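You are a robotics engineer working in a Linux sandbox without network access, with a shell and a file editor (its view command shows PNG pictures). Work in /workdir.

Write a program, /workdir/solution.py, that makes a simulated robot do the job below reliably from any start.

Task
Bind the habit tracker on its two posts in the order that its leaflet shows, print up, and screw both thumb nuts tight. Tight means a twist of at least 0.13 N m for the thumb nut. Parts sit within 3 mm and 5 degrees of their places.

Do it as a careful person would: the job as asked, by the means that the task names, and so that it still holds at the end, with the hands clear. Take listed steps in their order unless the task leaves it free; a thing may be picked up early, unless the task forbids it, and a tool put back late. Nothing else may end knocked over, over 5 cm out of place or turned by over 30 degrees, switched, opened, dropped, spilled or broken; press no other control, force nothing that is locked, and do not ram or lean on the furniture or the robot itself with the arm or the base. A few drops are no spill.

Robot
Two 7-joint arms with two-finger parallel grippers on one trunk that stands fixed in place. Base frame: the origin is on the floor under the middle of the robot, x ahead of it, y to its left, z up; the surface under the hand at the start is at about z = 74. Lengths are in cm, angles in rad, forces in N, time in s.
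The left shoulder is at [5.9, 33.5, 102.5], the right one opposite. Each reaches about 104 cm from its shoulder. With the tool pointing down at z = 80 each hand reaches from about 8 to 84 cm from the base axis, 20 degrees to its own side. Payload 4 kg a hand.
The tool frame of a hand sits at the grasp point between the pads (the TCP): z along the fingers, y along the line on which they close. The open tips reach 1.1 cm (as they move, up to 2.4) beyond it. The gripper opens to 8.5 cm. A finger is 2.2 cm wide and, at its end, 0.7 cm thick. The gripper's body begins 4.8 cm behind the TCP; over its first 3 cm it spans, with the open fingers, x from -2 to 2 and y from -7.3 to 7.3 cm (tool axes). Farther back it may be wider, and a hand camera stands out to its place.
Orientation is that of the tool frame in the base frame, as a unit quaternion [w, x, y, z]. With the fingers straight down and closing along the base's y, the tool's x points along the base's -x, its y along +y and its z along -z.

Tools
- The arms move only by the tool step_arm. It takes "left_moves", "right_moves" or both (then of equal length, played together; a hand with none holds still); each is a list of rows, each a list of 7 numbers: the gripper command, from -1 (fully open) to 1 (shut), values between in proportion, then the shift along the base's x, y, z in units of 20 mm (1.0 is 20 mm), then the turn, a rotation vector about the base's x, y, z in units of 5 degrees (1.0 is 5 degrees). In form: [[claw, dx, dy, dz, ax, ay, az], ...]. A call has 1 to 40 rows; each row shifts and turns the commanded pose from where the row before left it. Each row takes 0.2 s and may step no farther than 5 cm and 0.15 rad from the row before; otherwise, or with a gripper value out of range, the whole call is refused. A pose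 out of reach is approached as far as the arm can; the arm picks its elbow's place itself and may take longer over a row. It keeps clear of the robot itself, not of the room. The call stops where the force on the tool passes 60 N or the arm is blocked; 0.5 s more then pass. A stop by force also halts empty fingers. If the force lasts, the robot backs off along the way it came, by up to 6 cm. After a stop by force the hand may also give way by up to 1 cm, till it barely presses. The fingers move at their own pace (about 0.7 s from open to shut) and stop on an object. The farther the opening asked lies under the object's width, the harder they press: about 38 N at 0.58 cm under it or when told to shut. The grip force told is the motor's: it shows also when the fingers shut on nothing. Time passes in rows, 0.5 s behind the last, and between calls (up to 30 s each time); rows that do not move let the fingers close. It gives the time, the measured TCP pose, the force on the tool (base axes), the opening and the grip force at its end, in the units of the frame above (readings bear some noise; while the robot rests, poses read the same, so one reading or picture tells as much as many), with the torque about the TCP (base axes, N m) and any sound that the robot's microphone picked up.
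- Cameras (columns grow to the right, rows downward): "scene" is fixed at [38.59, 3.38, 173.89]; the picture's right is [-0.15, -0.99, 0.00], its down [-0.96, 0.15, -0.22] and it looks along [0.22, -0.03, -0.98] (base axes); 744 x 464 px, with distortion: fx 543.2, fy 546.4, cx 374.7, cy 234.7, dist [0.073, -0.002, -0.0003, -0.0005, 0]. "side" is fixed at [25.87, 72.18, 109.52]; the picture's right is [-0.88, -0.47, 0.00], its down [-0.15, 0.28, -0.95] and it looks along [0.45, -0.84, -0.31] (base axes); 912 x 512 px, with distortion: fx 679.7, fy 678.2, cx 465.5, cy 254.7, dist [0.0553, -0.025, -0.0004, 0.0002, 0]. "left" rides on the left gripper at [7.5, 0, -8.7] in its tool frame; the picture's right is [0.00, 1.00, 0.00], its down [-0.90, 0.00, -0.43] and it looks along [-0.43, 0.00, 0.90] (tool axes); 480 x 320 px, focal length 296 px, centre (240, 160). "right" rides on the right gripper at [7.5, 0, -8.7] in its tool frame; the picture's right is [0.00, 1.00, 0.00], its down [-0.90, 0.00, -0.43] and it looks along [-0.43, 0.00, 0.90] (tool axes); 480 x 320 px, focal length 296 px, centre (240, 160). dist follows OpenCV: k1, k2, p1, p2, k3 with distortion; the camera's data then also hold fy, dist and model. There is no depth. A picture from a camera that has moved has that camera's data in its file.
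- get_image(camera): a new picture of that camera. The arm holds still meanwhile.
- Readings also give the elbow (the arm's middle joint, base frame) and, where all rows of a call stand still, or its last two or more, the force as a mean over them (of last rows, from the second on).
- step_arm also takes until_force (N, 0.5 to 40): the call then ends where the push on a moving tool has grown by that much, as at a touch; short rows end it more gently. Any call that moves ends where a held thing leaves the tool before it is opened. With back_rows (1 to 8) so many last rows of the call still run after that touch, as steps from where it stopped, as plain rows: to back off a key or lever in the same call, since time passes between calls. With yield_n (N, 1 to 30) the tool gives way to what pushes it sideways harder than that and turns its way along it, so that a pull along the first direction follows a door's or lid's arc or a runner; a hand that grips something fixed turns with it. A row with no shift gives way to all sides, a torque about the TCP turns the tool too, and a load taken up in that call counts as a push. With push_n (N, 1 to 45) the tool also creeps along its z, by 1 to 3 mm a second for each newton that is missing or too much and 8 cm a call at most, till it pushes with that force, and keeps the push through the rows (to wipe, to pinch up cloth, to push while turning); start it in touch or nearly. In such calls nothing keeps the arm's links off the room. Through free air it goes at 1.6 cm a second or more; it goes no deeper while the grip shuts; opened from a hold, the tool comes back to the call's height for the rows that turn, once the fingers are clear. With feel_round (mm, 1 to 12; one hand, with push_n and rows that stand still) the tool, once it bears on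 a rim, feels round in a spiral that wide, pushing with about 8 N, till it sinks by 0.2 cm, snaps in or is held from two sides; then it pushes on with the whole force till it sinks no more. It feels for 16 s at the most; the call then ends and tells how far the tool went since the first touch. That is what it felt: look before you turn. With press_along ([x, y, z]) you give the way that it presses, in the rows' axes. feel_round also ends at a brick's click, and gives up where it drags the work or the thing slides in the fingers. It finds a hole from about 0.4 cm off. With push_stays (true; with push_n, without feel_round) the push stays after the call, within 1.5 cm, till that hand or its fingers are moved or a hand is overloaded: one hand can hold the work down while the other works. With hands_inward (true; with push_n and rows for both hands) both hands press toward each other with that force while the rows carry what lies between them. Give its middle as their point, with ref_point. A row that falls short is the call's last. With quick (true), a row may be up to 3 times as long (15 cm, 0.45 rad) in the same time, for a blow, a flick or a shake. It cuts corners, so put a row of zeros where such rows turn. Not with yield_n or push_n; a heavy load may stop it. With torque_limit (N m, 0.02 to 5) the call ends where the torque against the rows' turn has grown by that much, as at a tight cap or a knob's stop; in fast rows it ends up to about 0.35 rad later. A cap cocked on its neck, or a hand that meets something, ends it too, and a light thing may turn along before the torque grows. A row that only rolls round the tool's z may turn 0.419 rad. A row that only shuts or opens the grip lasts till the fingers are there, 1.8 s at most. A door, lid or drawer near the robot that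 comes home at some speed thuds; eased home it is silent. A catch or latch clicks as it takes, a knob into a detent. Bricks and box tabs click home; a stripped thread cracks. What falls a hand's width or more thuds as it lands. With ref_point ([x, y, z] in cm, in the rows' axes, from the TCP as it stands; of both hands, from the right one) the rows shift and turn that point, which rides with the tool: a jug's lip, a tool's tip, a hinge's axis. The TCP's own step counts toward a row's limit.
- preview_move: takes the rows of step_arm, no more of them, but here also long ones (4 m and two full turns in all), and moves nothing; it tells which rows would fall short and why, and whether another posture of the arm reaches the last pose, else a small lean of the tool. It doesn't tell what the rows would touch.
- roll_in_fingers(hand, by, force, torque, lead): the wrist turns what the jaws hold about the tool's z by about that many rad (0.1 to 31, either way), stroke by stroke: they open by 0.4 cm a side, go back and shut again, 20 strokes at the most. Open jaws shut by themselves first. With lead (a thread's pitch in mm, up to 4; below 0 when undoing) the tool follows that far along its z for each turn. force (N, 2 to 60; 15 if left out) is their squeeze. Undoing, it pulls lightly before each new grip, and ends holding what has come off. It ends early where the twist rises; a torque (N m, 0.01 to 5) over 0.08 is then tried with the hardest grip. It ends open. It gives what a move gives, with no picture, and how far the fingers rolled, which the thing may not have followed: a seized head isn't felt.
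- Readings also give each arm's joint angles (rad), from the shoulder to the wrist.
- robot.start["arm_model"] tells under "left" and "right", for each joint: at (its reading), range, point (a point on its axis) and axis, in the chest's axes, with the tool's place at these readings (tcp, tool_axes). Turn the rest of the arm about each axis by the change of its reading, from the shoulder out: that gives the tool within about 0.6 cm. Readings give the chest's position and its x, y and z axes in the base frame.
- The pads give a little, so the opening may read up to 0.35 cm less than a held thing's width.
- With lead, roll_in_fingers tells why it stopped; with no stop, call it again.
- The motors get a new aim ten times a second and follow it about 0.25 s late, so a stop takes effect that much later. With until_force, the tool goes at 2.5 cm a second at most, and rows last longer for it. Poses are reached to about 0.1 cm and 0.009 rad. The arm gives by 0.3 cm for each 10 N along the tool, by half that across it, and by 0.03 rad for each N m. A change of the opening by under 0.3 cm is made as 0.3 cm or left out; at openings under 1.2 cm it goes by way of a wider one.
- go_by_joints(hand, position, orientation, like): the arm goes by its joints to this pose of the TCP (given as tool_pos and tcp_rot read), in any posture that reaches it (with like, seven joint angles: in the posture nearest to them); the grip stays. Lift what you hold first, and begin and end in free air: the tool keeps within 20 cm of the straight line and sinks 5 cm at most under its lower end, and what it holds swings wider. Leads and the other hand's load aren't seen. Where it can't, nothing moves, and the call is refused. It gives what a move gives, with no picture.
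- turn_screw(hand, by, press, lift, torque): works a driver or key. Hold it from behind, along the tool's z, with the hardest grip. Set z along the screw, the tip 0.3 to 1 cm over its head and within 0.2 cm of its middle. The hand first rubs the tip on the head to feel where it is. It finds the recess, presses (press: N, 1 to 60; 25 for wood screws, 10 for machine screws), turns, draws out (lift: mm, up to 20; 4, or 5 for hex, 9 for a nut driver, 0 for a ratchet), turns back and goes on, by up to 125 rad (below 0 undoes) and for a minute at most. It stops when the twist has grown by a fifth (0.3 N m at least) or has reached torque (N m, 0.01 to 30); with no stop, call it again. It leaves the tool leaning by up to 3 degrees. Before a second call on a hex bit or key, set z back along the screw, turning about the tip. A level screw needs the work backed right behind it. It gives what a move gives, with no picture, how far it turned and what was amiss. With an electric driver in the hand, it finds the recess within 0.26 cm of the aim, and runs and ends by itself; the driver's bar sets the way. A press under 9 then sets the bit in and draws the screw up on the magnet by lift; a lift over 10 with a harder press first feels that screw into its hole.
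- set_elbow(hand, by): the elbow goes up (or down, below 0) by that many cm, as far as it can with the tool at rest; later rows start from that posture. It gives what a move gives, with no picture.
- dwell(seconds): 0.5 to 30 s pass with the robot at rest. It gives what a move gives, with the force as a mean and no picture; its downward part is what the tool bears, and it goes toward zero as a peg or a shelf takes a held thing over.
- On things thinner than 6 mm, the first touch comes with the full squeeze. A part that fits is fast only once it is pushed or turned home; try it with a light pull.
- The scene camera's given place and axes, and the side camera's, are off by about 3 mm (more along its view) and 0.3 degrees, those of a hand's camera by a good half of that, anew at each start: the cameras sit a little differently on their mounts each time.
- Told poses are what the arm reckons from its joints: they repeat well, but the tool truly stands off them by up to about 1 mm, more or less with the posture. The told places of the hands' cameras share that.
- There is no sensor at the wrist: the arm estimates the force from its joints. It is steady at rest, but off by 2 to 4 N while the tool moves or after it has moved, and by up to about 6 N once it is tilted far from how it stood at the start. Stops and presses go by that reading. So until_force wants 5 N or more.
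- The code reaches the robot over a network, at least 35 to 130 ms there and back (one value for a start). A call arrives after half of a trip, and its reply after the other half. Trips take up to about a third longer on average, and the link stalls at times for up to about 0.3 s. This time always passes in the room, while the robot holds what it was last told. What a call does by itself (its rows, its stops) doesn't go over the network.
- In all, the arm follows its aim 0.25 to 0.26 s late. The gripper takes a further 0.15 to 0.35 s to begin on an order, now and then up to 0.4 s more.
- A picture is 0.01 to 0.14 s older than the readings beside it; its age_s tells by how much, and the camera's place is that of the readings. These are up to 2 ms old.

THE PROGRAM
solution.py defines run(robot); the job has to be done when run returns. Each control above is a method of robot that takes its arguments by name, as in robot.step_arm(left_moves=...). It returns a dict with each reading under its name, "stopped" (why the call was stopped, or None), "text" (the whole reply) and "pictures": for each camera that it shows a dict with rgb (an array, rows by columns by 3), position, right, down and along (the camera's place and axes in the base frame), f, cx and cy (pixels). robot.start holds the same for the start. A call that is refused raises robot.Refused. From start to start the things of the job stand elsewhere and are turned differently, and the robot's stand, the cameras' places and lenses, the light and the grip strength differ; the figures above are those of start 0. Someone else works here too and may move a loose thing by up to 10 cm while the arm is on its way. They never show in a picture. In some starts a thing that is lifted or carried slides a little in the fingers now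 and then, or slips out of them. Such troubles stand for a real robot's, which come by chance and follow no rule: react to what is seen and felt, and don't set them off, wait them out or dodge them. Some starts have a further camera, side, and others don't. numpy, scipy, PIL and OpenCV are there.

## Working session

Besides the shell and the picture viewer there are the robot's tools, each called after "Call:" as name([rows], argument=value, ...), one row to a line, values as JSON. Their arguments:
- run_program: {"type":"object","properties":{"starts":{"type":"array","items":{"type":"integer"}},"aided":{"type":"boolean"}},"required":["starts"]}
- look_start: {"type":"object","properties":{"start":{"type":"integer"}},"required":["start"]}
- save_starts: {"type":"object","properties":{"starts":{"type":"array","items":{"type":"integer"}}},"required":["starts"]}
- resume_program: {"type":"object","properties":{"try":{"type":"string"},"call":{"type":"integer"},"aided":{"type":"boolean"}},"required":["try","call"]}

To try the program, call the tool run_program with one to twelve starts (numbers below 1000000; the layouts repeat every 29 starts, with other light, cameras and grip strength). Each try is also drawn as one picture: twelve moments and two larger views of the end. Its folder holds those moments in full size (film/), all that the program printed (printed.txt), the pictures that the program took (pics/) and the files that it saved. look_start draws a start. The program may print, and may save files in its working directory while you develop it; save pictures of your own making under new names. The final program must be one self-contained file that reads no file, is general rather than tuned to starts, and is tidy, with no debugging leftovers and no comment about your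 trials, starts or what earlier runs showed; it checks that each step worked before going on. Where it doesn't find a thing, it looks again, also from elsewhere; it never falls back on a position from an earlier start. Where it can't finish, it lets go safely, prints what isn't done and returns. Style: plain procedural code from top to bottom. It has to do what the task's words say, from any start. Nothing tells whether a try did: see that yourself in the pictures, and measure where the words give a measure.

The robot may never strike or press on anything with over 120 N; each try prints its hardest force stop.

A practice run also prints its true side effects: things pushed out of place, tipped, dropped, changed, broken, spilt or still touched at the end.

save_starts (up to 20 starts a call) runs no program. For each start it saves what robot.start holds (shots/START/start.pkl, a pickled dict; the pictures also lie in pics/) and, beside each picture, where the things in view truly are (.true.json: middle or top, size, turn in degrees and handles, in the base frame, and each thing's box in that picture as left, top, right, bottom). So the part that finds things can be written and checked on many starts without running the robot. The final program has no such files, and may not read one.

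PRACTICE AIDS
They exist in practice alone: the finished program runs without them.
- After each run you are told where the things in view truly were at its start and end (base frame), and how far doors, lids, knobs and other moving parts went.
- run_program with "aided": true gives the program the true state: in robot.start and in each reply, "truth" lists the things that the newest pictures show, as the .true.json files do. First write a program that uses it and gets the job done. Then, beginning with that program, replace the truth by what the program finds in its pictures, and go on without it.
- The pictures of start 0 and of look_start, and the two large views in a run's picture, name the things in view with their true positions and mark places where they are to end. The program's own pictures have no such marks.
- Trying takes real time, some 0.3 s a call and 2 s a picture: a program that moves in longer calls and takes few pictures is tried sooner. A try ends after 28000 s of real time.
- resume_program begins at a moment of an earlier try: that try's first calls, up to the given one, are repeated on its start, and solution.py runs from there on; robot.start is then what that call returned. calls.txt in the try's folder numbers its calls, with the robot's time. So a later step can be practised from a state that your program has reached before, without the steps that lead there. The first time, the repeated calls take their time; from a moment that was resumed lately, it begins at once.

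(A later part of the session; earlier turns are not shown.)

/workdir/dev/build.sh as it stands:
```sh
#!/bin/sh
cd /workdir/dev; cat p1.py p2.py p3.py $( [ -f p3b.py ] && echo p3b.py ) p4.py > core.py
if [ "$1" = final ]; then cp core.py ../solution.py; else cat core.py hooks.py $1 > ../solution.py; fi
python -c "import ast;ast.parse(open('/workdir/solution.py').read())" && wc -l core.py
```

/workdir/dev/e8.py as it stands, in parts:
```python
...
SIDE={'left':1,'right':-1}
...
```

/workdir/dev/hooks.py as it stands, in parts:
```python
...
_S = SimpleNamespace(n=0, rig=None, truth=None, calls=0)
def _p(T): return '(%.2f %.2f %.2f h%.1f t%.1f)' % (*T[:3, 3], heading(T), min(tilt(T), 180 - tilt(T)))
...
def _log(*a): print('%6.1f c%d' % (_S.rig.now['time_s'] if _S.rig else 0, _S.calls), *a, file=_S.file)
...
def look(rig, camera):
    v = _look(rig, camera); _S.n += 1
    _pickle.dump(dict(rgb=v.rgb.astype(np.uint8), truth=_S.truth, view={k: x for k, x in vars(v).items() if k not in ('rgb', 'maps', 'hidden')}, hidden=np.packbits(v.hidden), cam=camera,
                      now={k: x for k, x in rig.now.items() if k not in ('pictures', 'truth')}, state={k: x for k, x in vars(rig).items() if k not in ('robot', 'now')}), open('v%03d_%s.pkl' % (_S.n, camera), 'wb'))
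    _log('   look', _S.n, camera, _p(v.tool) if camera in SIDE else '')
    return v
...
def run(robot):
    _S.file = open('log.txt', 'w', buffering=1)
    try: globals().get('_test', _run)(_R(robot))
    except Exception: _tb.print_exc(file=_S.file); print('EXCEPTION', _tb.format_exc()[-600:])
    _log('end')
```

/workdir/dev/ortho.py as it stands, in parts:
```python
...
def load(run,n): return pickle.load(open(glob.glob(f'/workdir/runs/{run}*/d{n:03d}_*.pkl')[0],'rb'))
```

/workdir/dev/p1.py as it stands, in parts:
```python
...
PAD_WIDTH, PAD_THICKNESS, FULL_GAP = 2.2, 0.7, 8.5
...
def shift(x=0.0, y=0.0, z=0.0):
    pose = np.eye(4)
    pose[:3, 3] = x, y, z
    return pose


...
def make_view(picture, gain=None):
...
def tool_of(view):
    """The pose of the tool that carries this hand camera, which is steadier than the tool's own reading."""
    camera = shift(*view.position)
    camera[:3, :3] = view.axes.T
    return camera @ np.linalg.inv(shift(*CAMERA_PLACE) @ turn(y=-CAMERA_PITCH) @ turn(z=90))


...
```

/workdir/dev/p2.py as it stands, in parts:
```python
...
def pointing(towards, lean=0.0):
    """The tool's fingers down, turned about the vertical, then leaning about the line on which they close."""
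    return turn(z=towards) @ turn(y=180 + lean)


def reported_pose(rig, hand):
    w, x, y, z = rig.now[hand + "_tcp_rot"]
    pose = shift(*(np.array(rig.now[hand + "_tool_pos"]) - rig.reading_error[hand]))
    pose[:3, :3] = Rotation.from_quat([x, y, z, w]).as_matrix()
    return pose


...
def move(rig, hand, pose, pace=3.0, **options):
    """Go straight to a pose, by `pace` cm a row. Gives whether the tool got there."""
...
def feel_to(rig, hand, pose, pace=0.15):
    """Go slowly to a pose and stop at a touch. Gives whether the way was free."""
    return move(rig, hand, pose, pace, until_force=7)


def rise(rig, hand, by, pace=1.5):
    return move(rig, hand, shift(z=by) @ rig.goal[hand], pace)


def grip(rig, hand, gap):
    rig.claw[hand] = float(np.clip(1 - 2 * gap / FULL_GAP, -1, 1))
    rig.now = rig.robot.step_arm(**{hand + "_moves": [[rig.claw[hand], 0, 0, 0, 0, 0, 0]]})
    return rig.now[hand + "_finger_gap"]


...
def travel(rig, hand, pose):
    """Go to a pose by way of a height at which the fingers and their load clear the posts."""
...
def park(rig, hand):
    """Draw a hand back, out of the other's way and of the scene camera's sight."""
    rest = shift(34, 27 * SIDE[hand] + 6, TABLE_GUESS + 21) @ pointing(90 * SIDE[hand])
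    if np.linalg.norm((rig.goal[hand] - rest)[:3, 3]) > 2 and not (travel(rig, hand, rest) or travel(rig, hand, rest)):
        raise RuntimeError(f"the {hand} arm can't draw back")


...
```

View /workdir/dev/m.png

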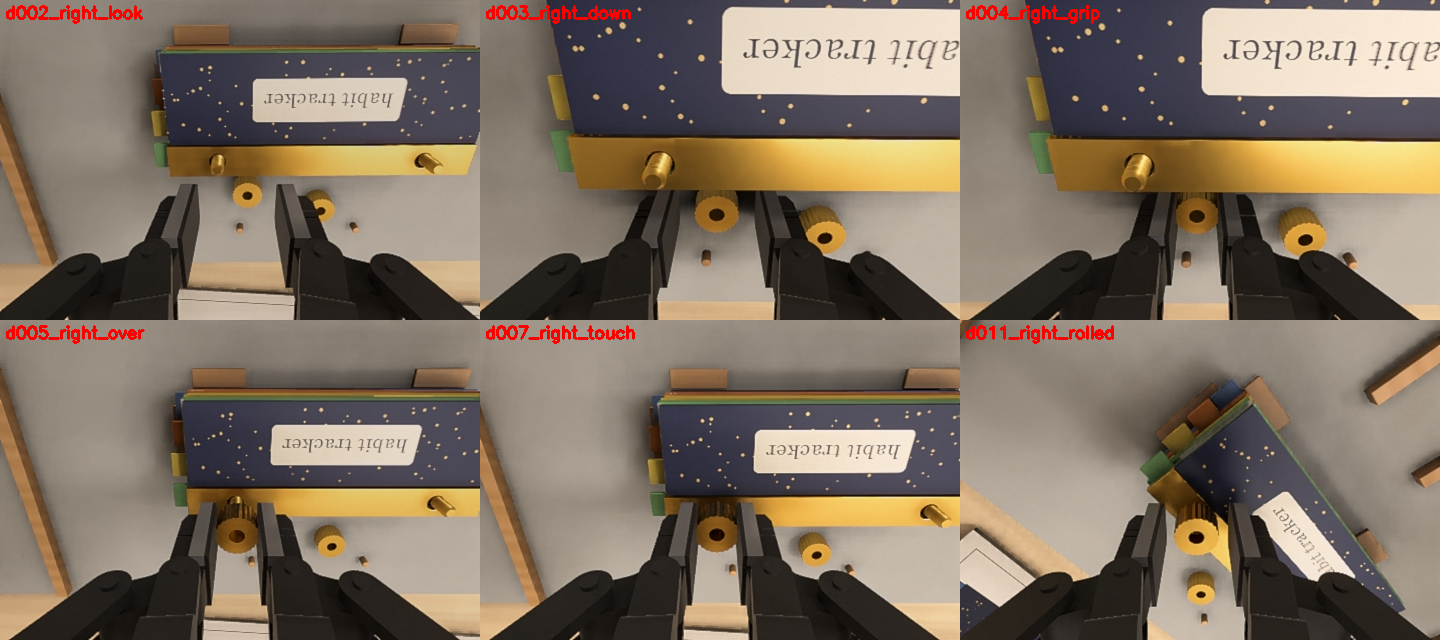

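```bash
cd /workdir/dev; cat > mkstate.py <<'E'
# usage: mkstate.py RUN [N]  -> prints python source that rebuilds the rig from a saved look
import sys,glob,pickle,base64
fs=sorted(glob.glob(f'/workdir/runs/{sys.argv[1]}/v*.pkl'))
f=fs[-1] if len(sys.argv)<3 else [x for x in fs if f'v{int(sys.argv[2]):03d}' in x][0]
st=pickle.load(open(f,'rb'))['state']
print('import base64\n_STATE=_pickle.loads(base64.b64decode(%r))'%base64.b64encode(pickle.dumps(st)))
print('''
def _rig(robot):
    rig = SimpleNamespace(**_STATE); rig.robot = robot; rig.now = robot.start; _S.rig = rig
    for hand in SIDE:
        rig.goal[hand] = reported_pose(rig, hand)
        rig.claw[hand] = float(np.clip(1 - 2 * rig.now[hand + "_finger_gap"] / FULL_GAP, -1, 1))
    return rig
def _nuts():
    t = _S.truth['things'] if isinstance(_S.truth, dict) else _S.truth
    return [(x.get('middle') or x.get('top'), x.get('turn'), x.get('tilt')) for x in t if 'nut' in x['name']]
''')
E
python - <<'E'
import pickle,glob
f=sorted(glob.glob('/workdir/runs/012_start0/v*.pkl'))[-1]; r=pickle.load(open(f,'rb'))
t=r['truth']; print(type(t)); t=t['things'] if isinstance(t,dict) else t
for x in t: print(x)
print({k:(v if k in('board','stacked','load','claw') else '') for k,v in r['state'].items()})
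print(r['state']['shoulder'])
E
grep -n "truth" e8.py | head -5
```

```text
<class 'list'>
{'name': 'blue page block', 'centre': [67.9, -2.4, 75.4], 'size': [14.8, 5.8, 0.6], 'yaw': -90.0, 'tilt': 0, 'foot_top_z': [75.1, 75.7]}
{'name': 'blue tab card', 'centre': [67.9, -2.9, 75.8], 'size': [15.7, 5.8, 0.2], 'yaw': -90.0, 'tilt': 0, 'foot_top_z': [75.7, 75.9]}
{'name': 'orange page block', 'centre': [67.9, -2.4, 76.2], 'size': [14.8, 5.8, 0.6], 'yaw': -90.0, 'tilt': 0, 'foot_top_z': [75.9, 76.5]}
{'name': 'orange tab card', 'centre': [67.8, -2.7, 76.6], 'size': [15.7, 5.8, 0.2], 'yaw': -90.0, 'tilt': 0, 'foot_top_z': [76.5, 76.7]}
{'name': 'yellow page block', 'centre': [67.9, -2.5, 76.9], 'size': [14.8, 5.8, 0.6], 'yaw': -90.0, 'tilt': 0, 'foot_top_z': [76.6, 77.2]}
{'name': 'yellow tab card', 'centre': [67.9, -2.8, 77.3], 'size': [15.7, 5.8, 0.2], 'yaw': -90.0, 'tilt': 0, 'foot_top_z': [77.2, 77.4]}
{'name': 'green page block', 'centre': [67.9, -2.4, 77.7], 'size': [14.8, 5.8, 0.6], 'yaw': -90.0, 'tilt': 0, 'foot_top_z': [77.4, 78.0]}
{'name': 'green tab card', 'centre': [67.8, -2.8, 78.1], 'size': [15.7, 5.8, 0.2], 'yaw': -90.0, 'tilt': 0, 'foot_top_z': [78.0, 78.2]}
{'name': 'starry front cover', 'centre': [67.9, -2.3, 78.4], 'size': [14.8, 5.8, 0.3], 'yaw': -90.0, 'tilt': 0, 'foot_top_z': [78.2, 78.5]}
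{'name': 'spine bar', 'centre': [69.9, -2.3, 78.7], 'size': [14.8, 1.6, 0.3], 'yaw': -90.0, 'tilt': 0, 'foot_top_z': [78.5, 78.8]}
{'name': 'thumb nut', 'centre': [74.9, -1.2, 75.4], 'size': [1.8, 1.8, 1.2], 'yaw': 89.0, 'tilt': 0, 'foot_top_z': [74.8, 76.0]}
{'name': 'thumb nut', 'centre': [73.7, -5.9, 75.4], 'size': [1.8, 1.8, 1.2], 'yaw': -80.0, 'tilt': 0, 'foot_top_z': [74.8, 76.0]}
{'name': 'tracker back cover', 'centre': [67.9, -2.4, 77.3], 'size': [14.8, 5.8, 5.1], 'yaw': -90.0, 'tilt': 0, 'foot_top_z': [74.8, 79.9]}
{'name': 'binding project board', 'centre': [63.4, -2.4, 74.8], 'size': [62.0, 34.0, 1.6], 'yaw': -90.0, 'tilt': 0, 'foot_top_z': [74.0, 75.6]}
{'name': 'binding leaflet', 'centre': [94.7, 6.3, 87.3], 'size': [42.0, 19.3, 26.5], 'yaw': -95.0, 'tilt': 0, 'foot_top_z': [74.0, 100.5]}
{'goal': '', 'claw': {'left': -1.0, 'right': -1.0}, 'load': None, 'shoulder': '', 'reading_error': '', 'camera_error': '', 'gain': '', 'board': np.float64(74.87441602830168), 'leaflet': '', 'back': '', 'seen': '', 'stacked': 3.5}
{'left': array([  5.86,  33.51, 102.48]), 'right': array([  5.95, -33.55, 102.48])}
33:    pickle.dump(dict(pic=r['pictures'][c],last={k:v for k,v in rig.now.items() if k not in('pictures','truth')},truth=r.get('truth'),cam=c,name=name),open('d%03d_%s_%s.pkl'%(rig.n,c,tag),'wb'))
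34:    x=[x for x in r['truth'] if x['name']==name]
36:    return r['truth']
```

```bash
cd /workdir/dev; sed -i "s/x.get('middle') or x.get('top'), x.get('turn'), x.get('tilt')/x['centre'], x['yaw'], x['tilt']/" mkstate.py
python mkstate.py 012_start0 > st012.py
cat > x1b.py <<'E'
def _test(robot):
    rig = _rig(robot); h = 'right'
    def T(tag):
        look(rig, h); _log(tag, 'goal', _p(rig.goal[h]), 'F', rig.now[h+'_force'], 'gap', rig.now[h+'_finger_gap'], _nuts())
    park(rig, 'left')
    R = pointing(-180)
    travel(rig, h, shift(73.7, -5.9, 83) @ R); grip(rig, h, 3.0)
    feel_to(rig, h, shift(73.7, -5.9, 74.8 + 0.3 + 2.45) @ R, 0.4); T('down')
    grip(rig, h, 1.0); rise(rig, h, 6); T('up')
    zs = 79.5 + 0.3 + 2.45
    P = lambda dx, dy, dz: shift(69.9 + dx, -7.4 + dy, zs + dz) @ R
    move(rig, h, P(0, 0, 1.0))
    for ax in (0, 1):
        for d in np.arange(-0.3, 0.31, 0.05):
            o = [0, 0]; o[ax] = d
            move(rig, h, P(*o, 0.8)); a = tool_of(make_view(robot.get_image(camera=h)['pictures'][h]))
            feel_to(rig, h, P(*o, -0.3), 0.1)
            r = reported_pose(rig, h)
            _log('TAP ax%d d %.2f' % (ax, d), 'before', np.round(a[:2, 3] - [69.9, -7.4], 2), 'after', np.round(r[:3, 3] - [69.9, -7.4, zs], 2), rig.now[h+'_force'], rig.now[h+'_moment'])
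            move(rig, h, P(*o, 0.8), 1.0)
        T('scan')
    for o in ((0.3, 0), (-0.15, 0.25)):
        move(rig, h, P(*o, 0.8)); feel_to(rig, h, P(*o, -0.3), 0.1); T('touch')
        rig.now = robot.step_arm(right_moves=[[rig.claw[h], 0, 0, 0, 0, 0, 0]] * 3, push_n=10, feel_round=5)
        _log({k: v for k, v in rig.now.items() if not k.startswith(('left', 'right', 'chest', 'pictures', 'truth', 'text'))}, rig.now['text'][-700:]); T('felt')
        rise(rig, h, 1.2)
    move(rig, h, P(0, 0, 0.8)); feel_to(rig, h, P(0, 0, -0.3), 0.1); T('touch')
    grip(rig, h, 2.8); T('released'); rise(rig, h, 3); T('risen')
E
cat st012.py x1b.py > x1.py; ./build.sh x1.py; sed -i 's/_S.file = open/_S.file = open/' hooks.py; sed -i 's/^for _n in (.move., /for _n in ("move", /' hooks.py
```

```text
1056 core.py
```

Call:
resume_program(try="012_start0", call=292, aided=true)

```text
start 0: the program ran to its end; ended at 593 s after 134 calls; force stops 0; side effects: none; picture: runs/013_start0/film.png
truly, at the start (base frame, cm): blue page block middle [67.8, 18.6, 75.9], turned -90.0 degrees; blue tab card middle [59.0, -23.8, 75.7], turned -90.0 degrees; orange page block middle [50.2, 18.6, 75.9], turned -90.0 degrees; orange tab card middle [76.6, -23.8, 75.7], turned -90.0 degrees; yellow page block middle [76.6, 18.6, 75.9], turned -90.0 degrees; yellow tab card middle [50.2, -23.8, 75.7], turned -90.0 degrees; green page block middle [59.0, 18.6, 75.9], turned -90.0 degrees; green tab card middle [67.8, -23.8, 75.7], turned -90.0 degrees; starry front cover middle [50.9, -2.4, 75.7], turned -90.0 degrees; spine bar middle [58.4, -2.4, 75.7], turned -90.0 degrees; thumb nut middle [74.9, -1.2, 75.4], turned 89.0 degrees; thumb nut middle [73.7, -5.9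, 75.4], turned -80.0 degrees; binding project board middle [63.4, -2.4, 74.8], turned -90.0 degrees; tracker back cover middle [67.9, -2.4, 77.3], turned -90.0 degrees
truly, at the end (base frame, cm): blue page block middle [68.5, -3.6, 75.7], turned -89.0 degrees; blue tab card middle [68.5, -4.1, 76.1], turned -89.0 degrees; orange page block middle [68.5, -3.6, 76.4], turned -89.0 degrees; orange tab card middle [68.4, -4.0, 76.8], turned -89.0 degrees; yellow page block middle [68.5, -3.6, 77.2], turned -90.0 degrees; yellow tab card middle [68.5, -4.0, 77.6], turned -90.0 degrees; green page block middle [68.4, -3.6, 78.0], turned -90.0 degrees; green tab card middle [68.4, -4.0, 78.4], turned -90.0 degrees; starry front cover middle [68.5, -3.6, 78.6], turned -90.0 degrees; spine bar middle [70.5, -3.5, 78.9], turned -89.0 degrees; thumb nut middle [74.9, -1.2, 75.4], turned 89.0 degrees; thumb nut middle [70.1, -7.2, 79.7], turned -72.0 degrees; tracker back cover middle [68.5, -3.6, 77.6], turned -89.0 degrees; binding project board middle [63.4, -2.4, 74.8], turned -90.0 degrees; binding leaflet middle [94.7, 6.3, 87.3], turned -95.0 degrees
```

```bash
cd /workdir; grep -v "look\|!! move" runs/013_start0/log.txt | cut -c1-900
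```

```text
 424.0 c3    grip right 3.00 -> 3.00
 427.3 c5 down goal (73.71 -5.94 77.56 h-0.1 t0.3) F [0.9, -1.8, 1.0] gap 3.0 [([74.9, -1.2, 75.4], 89.0, 0), ([73.7, -5.9, 75.4], -80.0, 0)]
 428.8 c6    grip right 1.00 -> 1.80
 430.6 c8 up goal (73.55 -5.99 83.46 h-0.0 t0.6) F [0.2, -1.9, 1.0] gap 1.8 [([74.9, -1.2, 75.4], 89.0, 0), ([73.5, -5.9, 81.3], -79.0, 0)]
 435.8 c12 TAP ax0 d -0.30 before [-0.19  0.11] after [-0.    0.06  0.36] [1.7, -0.6, 1.2] [-0.02, 0.21, 0.08]
 440.2 c16 TAP ax0 d -0.25 before [-0.34 -0.05] after [-0.35 -0.01  0.35] [0.4, -0.5, 1.0] [0.03, 0.33, 0.12]
 444.6 c20 TAP ax0 d -0.20 before [-0.28 -0.04] after [-0.07 -0.09 -0.06] [1.5, -3.2, 5.2] [0.29, 0.23, 0.14]
 450.9 c24 TAP ax0 d -0.15 before [-0.18 -0.05] after [-0.13 -0.06 -0.04] [-1.6, -3.1, 3.9] [0.28, -0.01, 0.09]
 457.0 c28 TAP ax0 d -0.10 before [-0.05  0.01] after [-0.12 -0.04 -0.02] [-0.4, -1.6, 5.3] [0.13, 0.15, 0.04]
 463.2 c32 TAP ax0 d -0.05 before [-0.05 -0.01] after [-0.05 -0.05  0.01] [-0.7, -1.4, 6.7] [-0.07, 0.25, 0.16]
 467.9 c36 TAP ax0 d -0.00 before [-0.04 -0.  ] after [-0.02 -0.04  0.3 ] [-0.1, -0.8, 0.8] [0.31, 0.16, 0.17]
 472.3 c40 TAP ax0 d 0.05 before [ 0.02 -0.01] after [0.1  0.04 0.31] [-0.2, -1.5, 0.2] [0.26, 0.04, 0.14]
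 478.2 c44 TAP ax0 d 0.10 before [ 0.06 -0.05] after [ 0.02 -0.07  0.03] [-2.5, -1.8, 4.4] [0.03, 0.22, 0.11]
 482.8 c48 TAP ax0 d 0.15 before [ 0.07 -0.05] after [0.14 0.01 0.35] [-0.1, -2.0, -0.2] [0.25, 0.18, -0.05]
 487.1 c52 TAP ax0 d 0.20 before [ 0.11 -0.02] after [ 0.22 -0.05  0.33] [0.4, -1.0, -0.2] [0.11, 0.11, 0.02]
 491.9 c56 TAP ax0 d 0.25 before [0.24 0.04] after [ 0.35 -0.09  0.36] [1.4, -1.9, 0.3] [0.15, 0.19, 0.02]
 496.3 c60 TAP ax0 d 0.30 before [0.13 0.1 ] after [0.29 0.04 0.4 ] [0.8, -3.2, 0.7] [0.17, 0.1, 0.05]
 497.1 c62 scan goal (69.98 -7.28 82.88 h0.0 t0.2) F [0.9, -1.5, -3.5] gap 1.76 [([74.9, -1.2, 75.4], 89.0, 0), ([70.1, -7.2, 80.6], -72.0, 3)]
 501.1 c65 TAP ax1 d -0.30 before [ 0.07 -0.31] after [ 0.24 -0.36  0.42] [2.5, -2.5, 0.7] [0.41, 0.25, 0.03]
 506.8 c69 TAP ax1 d -0.25 before [-0.2  -0.26] after [-0.11 -0.24  0.34] [0.3, -1.4, 2.1] [0.2, 0.0, 0.02]
 511.0 c73 TAP ax1 d -0.20 before [-0.03 -0.25] after [-0.   -0.26  0.34] [-0.7, -3.3, 1.5] [0.28, 0.08, 0.08]
 515.1 c77 TAP ax1 d -0.15 before [-0.04 -0.14] after [-0.02 -0.15  0.34] [-1.6, -3.0, 1.6] [0.45, 0.06, 0.07]
 519.4 c81 TAP ax1 d -0.10 before [-0.01 -0.01] after [-0.   -0.1   0.35] [-0.1, -1.3, 1.6] [0.1, 0.18, 0.27]
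 524.0 c85 TAP ax1 d -0.05 before [-0.03 -0.06] after [ 0.01 -0.08  0.12] [0.8, -2.2, 1.8] [0.23, 0.15, 0.23]
 528.7 c89 TAP ax1 d -0.00 before [-0.05  0.07] after [-0.   0.   0.1] [0.9, -2.6, 1.4] [0.26, 0.24, 0.13]
 535.0 c93 TAP ax1 d 0.05 before [-0.07  0.11] after [0.01 0.02 0.11] [0.3, -3.4, 1.9] [0.21, 0.38, -0.05]
 539.2 c97 TAP ax1 d 0.10 before [-0.03  0.21] after [-0.02  0.26  0.56] [0.5, 0.1, 0.1] [-0.05, 0.36, -0.11]
 543.8 c101 TAP ax1 d 0.15 before [0.   0.06] after [ 0.01 -0.01  0.11] [1.1, -2.4, 4.9] [0.15, 0.5, -0.12]
 548.7 c105 TAP ax1 d 0.20 before [-0.02  0.14] after [0.02 0.01 0.12] [0.0, -2.3, 1.3] [-0.26, 0.24, -0.08]
 553.1 c109 TAP ax1 d 0.25 before [-0.04  0.21] after [0.01 0.04 0.12] [0.3, -2.3, 0.5] [0.15, 0.18, 0.05]
 557.1 c113 TAP ax1 d 0.30 before [0.06 0.34] after [0.06 0.33 0.59] [1.4, -1.1, 0.7] [0.32, 0.33, 0.01]
 557.9 c115 scan goal (69.84 -7.20 82.97 h-0.2 t0.3) F [1.1, -1.3, -0.2] gap 1.76 [([74.9, -1.2, 75.4], 89.0, 0), ([69.9, -7.1, 80.7], -72.0, 2)]
 561.2 c118 touch goal (70.25 -7.30 82.80 h-0.1 t0.0) F [0.3, -1.5, 1.6] gap 1.76 [([74.9, -1.2, 75.4], 89.0, 0), ([70.3, -7.2, 80.5], -72.0, 2)]
 561.2 c119    step_arm {'push_n': 10, 'feel_round': 5} stopped in row 3 (right hand): it sank and bears again, or is held from two sides; the commanded pose is now the measured one time_s: 565.3 | left_tool_pos: [34.04, 32.85, 94.87] | left_tcp_rot: [0.0, 0.708, -0.706, 0.0] | left_force: [0.7, -0.2, 0.8] | left_mean force: [1.04, -0.31, 1.21] | left_moment: [-0.03, 0.03, 0.2] | left_finger_gap: 8.53 | left_grasp_force: 0.0 | left_joint angles: [-0.182, 0.072, -0.192, 2.136, 0.016, 0.935, 1.55] | left_elbow: [8.7, 34.09, 14
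 565.3 c119 {'stopped': 'stopped in row 3 (right hand): it sank and bears again, or is held from two sides; the commanded pose is now the measured one', 'time_s': 565.3, 'the right tool went since the first touch': [-0.34, -0.1, -0.5], 'stopped in row 3 (right hand)': 'it sank and bears again, or is held from two sides; the commanded pose is now the measured one'} , 144.49]
right_tool_pos: [69.95, -7.31, 82.32]
right_tcp_rot: [0.001, 1.0, -0.002, 0.001]
right_force: [1.0, -1.2, 0.7]
right_mean force: [0.28, -1.73, 6.55]
right_moment: [0.31, 0.28, 0.07]
right_finger_gap: 1.76
right_grasp_force: 25.7
right_joint angles: [0.644, 1.251, 1.065, 0.677, -0.979, 1.525, -0.066]
right_elbow: [38.59, -9.62, 115.2]
right joints allow a turn about the tool's z of: [2.967, -3.316]
the right tool went since the first touch: [-0.34, -0.1, -0.5]
chest position: [0.0, -0.01, 102.48]
chest axes: [[1.0, 0.0, 0.0], [0.0, 1.0, 0.0], [0.0, 0.0, 1.0]]
stopped in row 3 (right hand): it sank and bears again, or is held from two sides; the commanded pose is now the measured one
 565.3 c120 felt goal (69.90 -7.38 82.28 h-0.2 t0.0) F [1.0, -1.2, 0.7] gap 1.76 [([74.9, -1.2, 75.4], 89.0, 0), ([69.9, -7.3, 80.1], -72.0, 0)]
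 569.6 c124 touch goal (69.81 -7.12 83.00 h-0.1 t0.3) F [1.2, -0.7, 0.7] gap 1.76 [([74.9, -1.2, 75.4], 89.0, 0), ([69.8, -7.0, 80.7], -72.0, 5)]
 569.6 c125    step_arm {'push_n': 10, 'feel_round': 5} stopped in row 3 (right hand): it sank and bears again, or is held from two sides; the commanded pose is now the measured one time_s: 584.6 | left_tool_pos: [34.04, 32.86, 94.87] | left_tcp_rot: [0.0, 0.708, -0.706, 0.0] | left_force: [1.3, 0.3, 1.0] | left_mean force: [0.84, -0.3, 0.92] | left_moment: [-0.11, 0.12, 0.22] | left_finger_gap: 8.53 | left_grasp_force: 0.1 | left_joint angles: [-0.182, 0.072, -0.192, 2.136, 0.016, 0.935, 1.55] | left_elbow: [8.7, 34.09, 144
 584.6 c125 {'stopped': 'stopped in row 3 (right hand): it sank and bears again, or is held from two sides; the commanded pose is now the measured one', 'time_s': 584.6, 'the right tool went since the first touch': [-0.37, 0.33, -1.26], 'stopped in row 3 (right hand)': 'it sank and bears again, or is held from two sides; the commanded pose is now the measured one'} 144.49]
right_tool_pos: [69.49, -6.75, 81.72]
right_tcp_rot: [0.001, 1.0, -0.001, -0.003]
right_force: [1.3, -2.2, -0.8]
right_mean force: [-0.31, -0.87, 6.82]
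right_moment: [0.62, 0.32, 0.0]
right_finger_gap: 1.76
right_grasp_force: 25.8
right_joint angles: [0.648, 1.244, 1.011, 0.686, -0.932, 1.504, -0.08]
right_elbow: [38.51, -9.51, 115.5]
right joints allow a turn about the tool's z of: [2.967, -3.316]
the right tool went since the first touch: [-0.37, 0.33, -1.26]
chest position: [0.0, -0.01, 102.48]
chest axes: [[1.0, 0.0, 0.0], [0.0, 1.0, 0.0], [0.0, 0.0, 1.0]]
stopped in row 3 (right hand): it sank and bears again, or is held from two sides; the commanded pose is now the measured one
 584.6 c126 felt goal (69.44 -6.81 81.69 h-0.1 t0.3) F [1.3, -2.2, -0.8] gap 1.76 [([74.9, -1.2, 75.4], 89.0, 0), ([69.5, -6.7, 79.6], -73.0, 17)]
 589.8 c130 touch goal (70.01 -7.34 82.51 h-0.0 t0.0) F [0.6, -1.4, 5.4] gap 1.76 [([74.9, -1.2, 75.4], 89.0, 0), ([70.1, -7.2, 80.3], -73.0, 16)]
 591.5 c131    grip right 2.80 -> 2.81
 591.5 c132 released goal (69.99 -7.33 82.51 h-0.0 t0.0) F [1.1, -0.8, 0.3] gap 2.81 [([74.9, -1.2, 75.4], 89.0, 0), ([70.1, -7.2, 79.7], -72.0, 0)]
 592.6 c134 risen goal (69.95 -7.40 85.04 h-0.1 t0.5) F [0.3, -0.6, -0.6] gap 2.81 [([74.9, -1.2, 75.4], 89.0, 0), ([70.1, -7.2, 79.7], -72.0, 0)]
 592.6 c134 end
```

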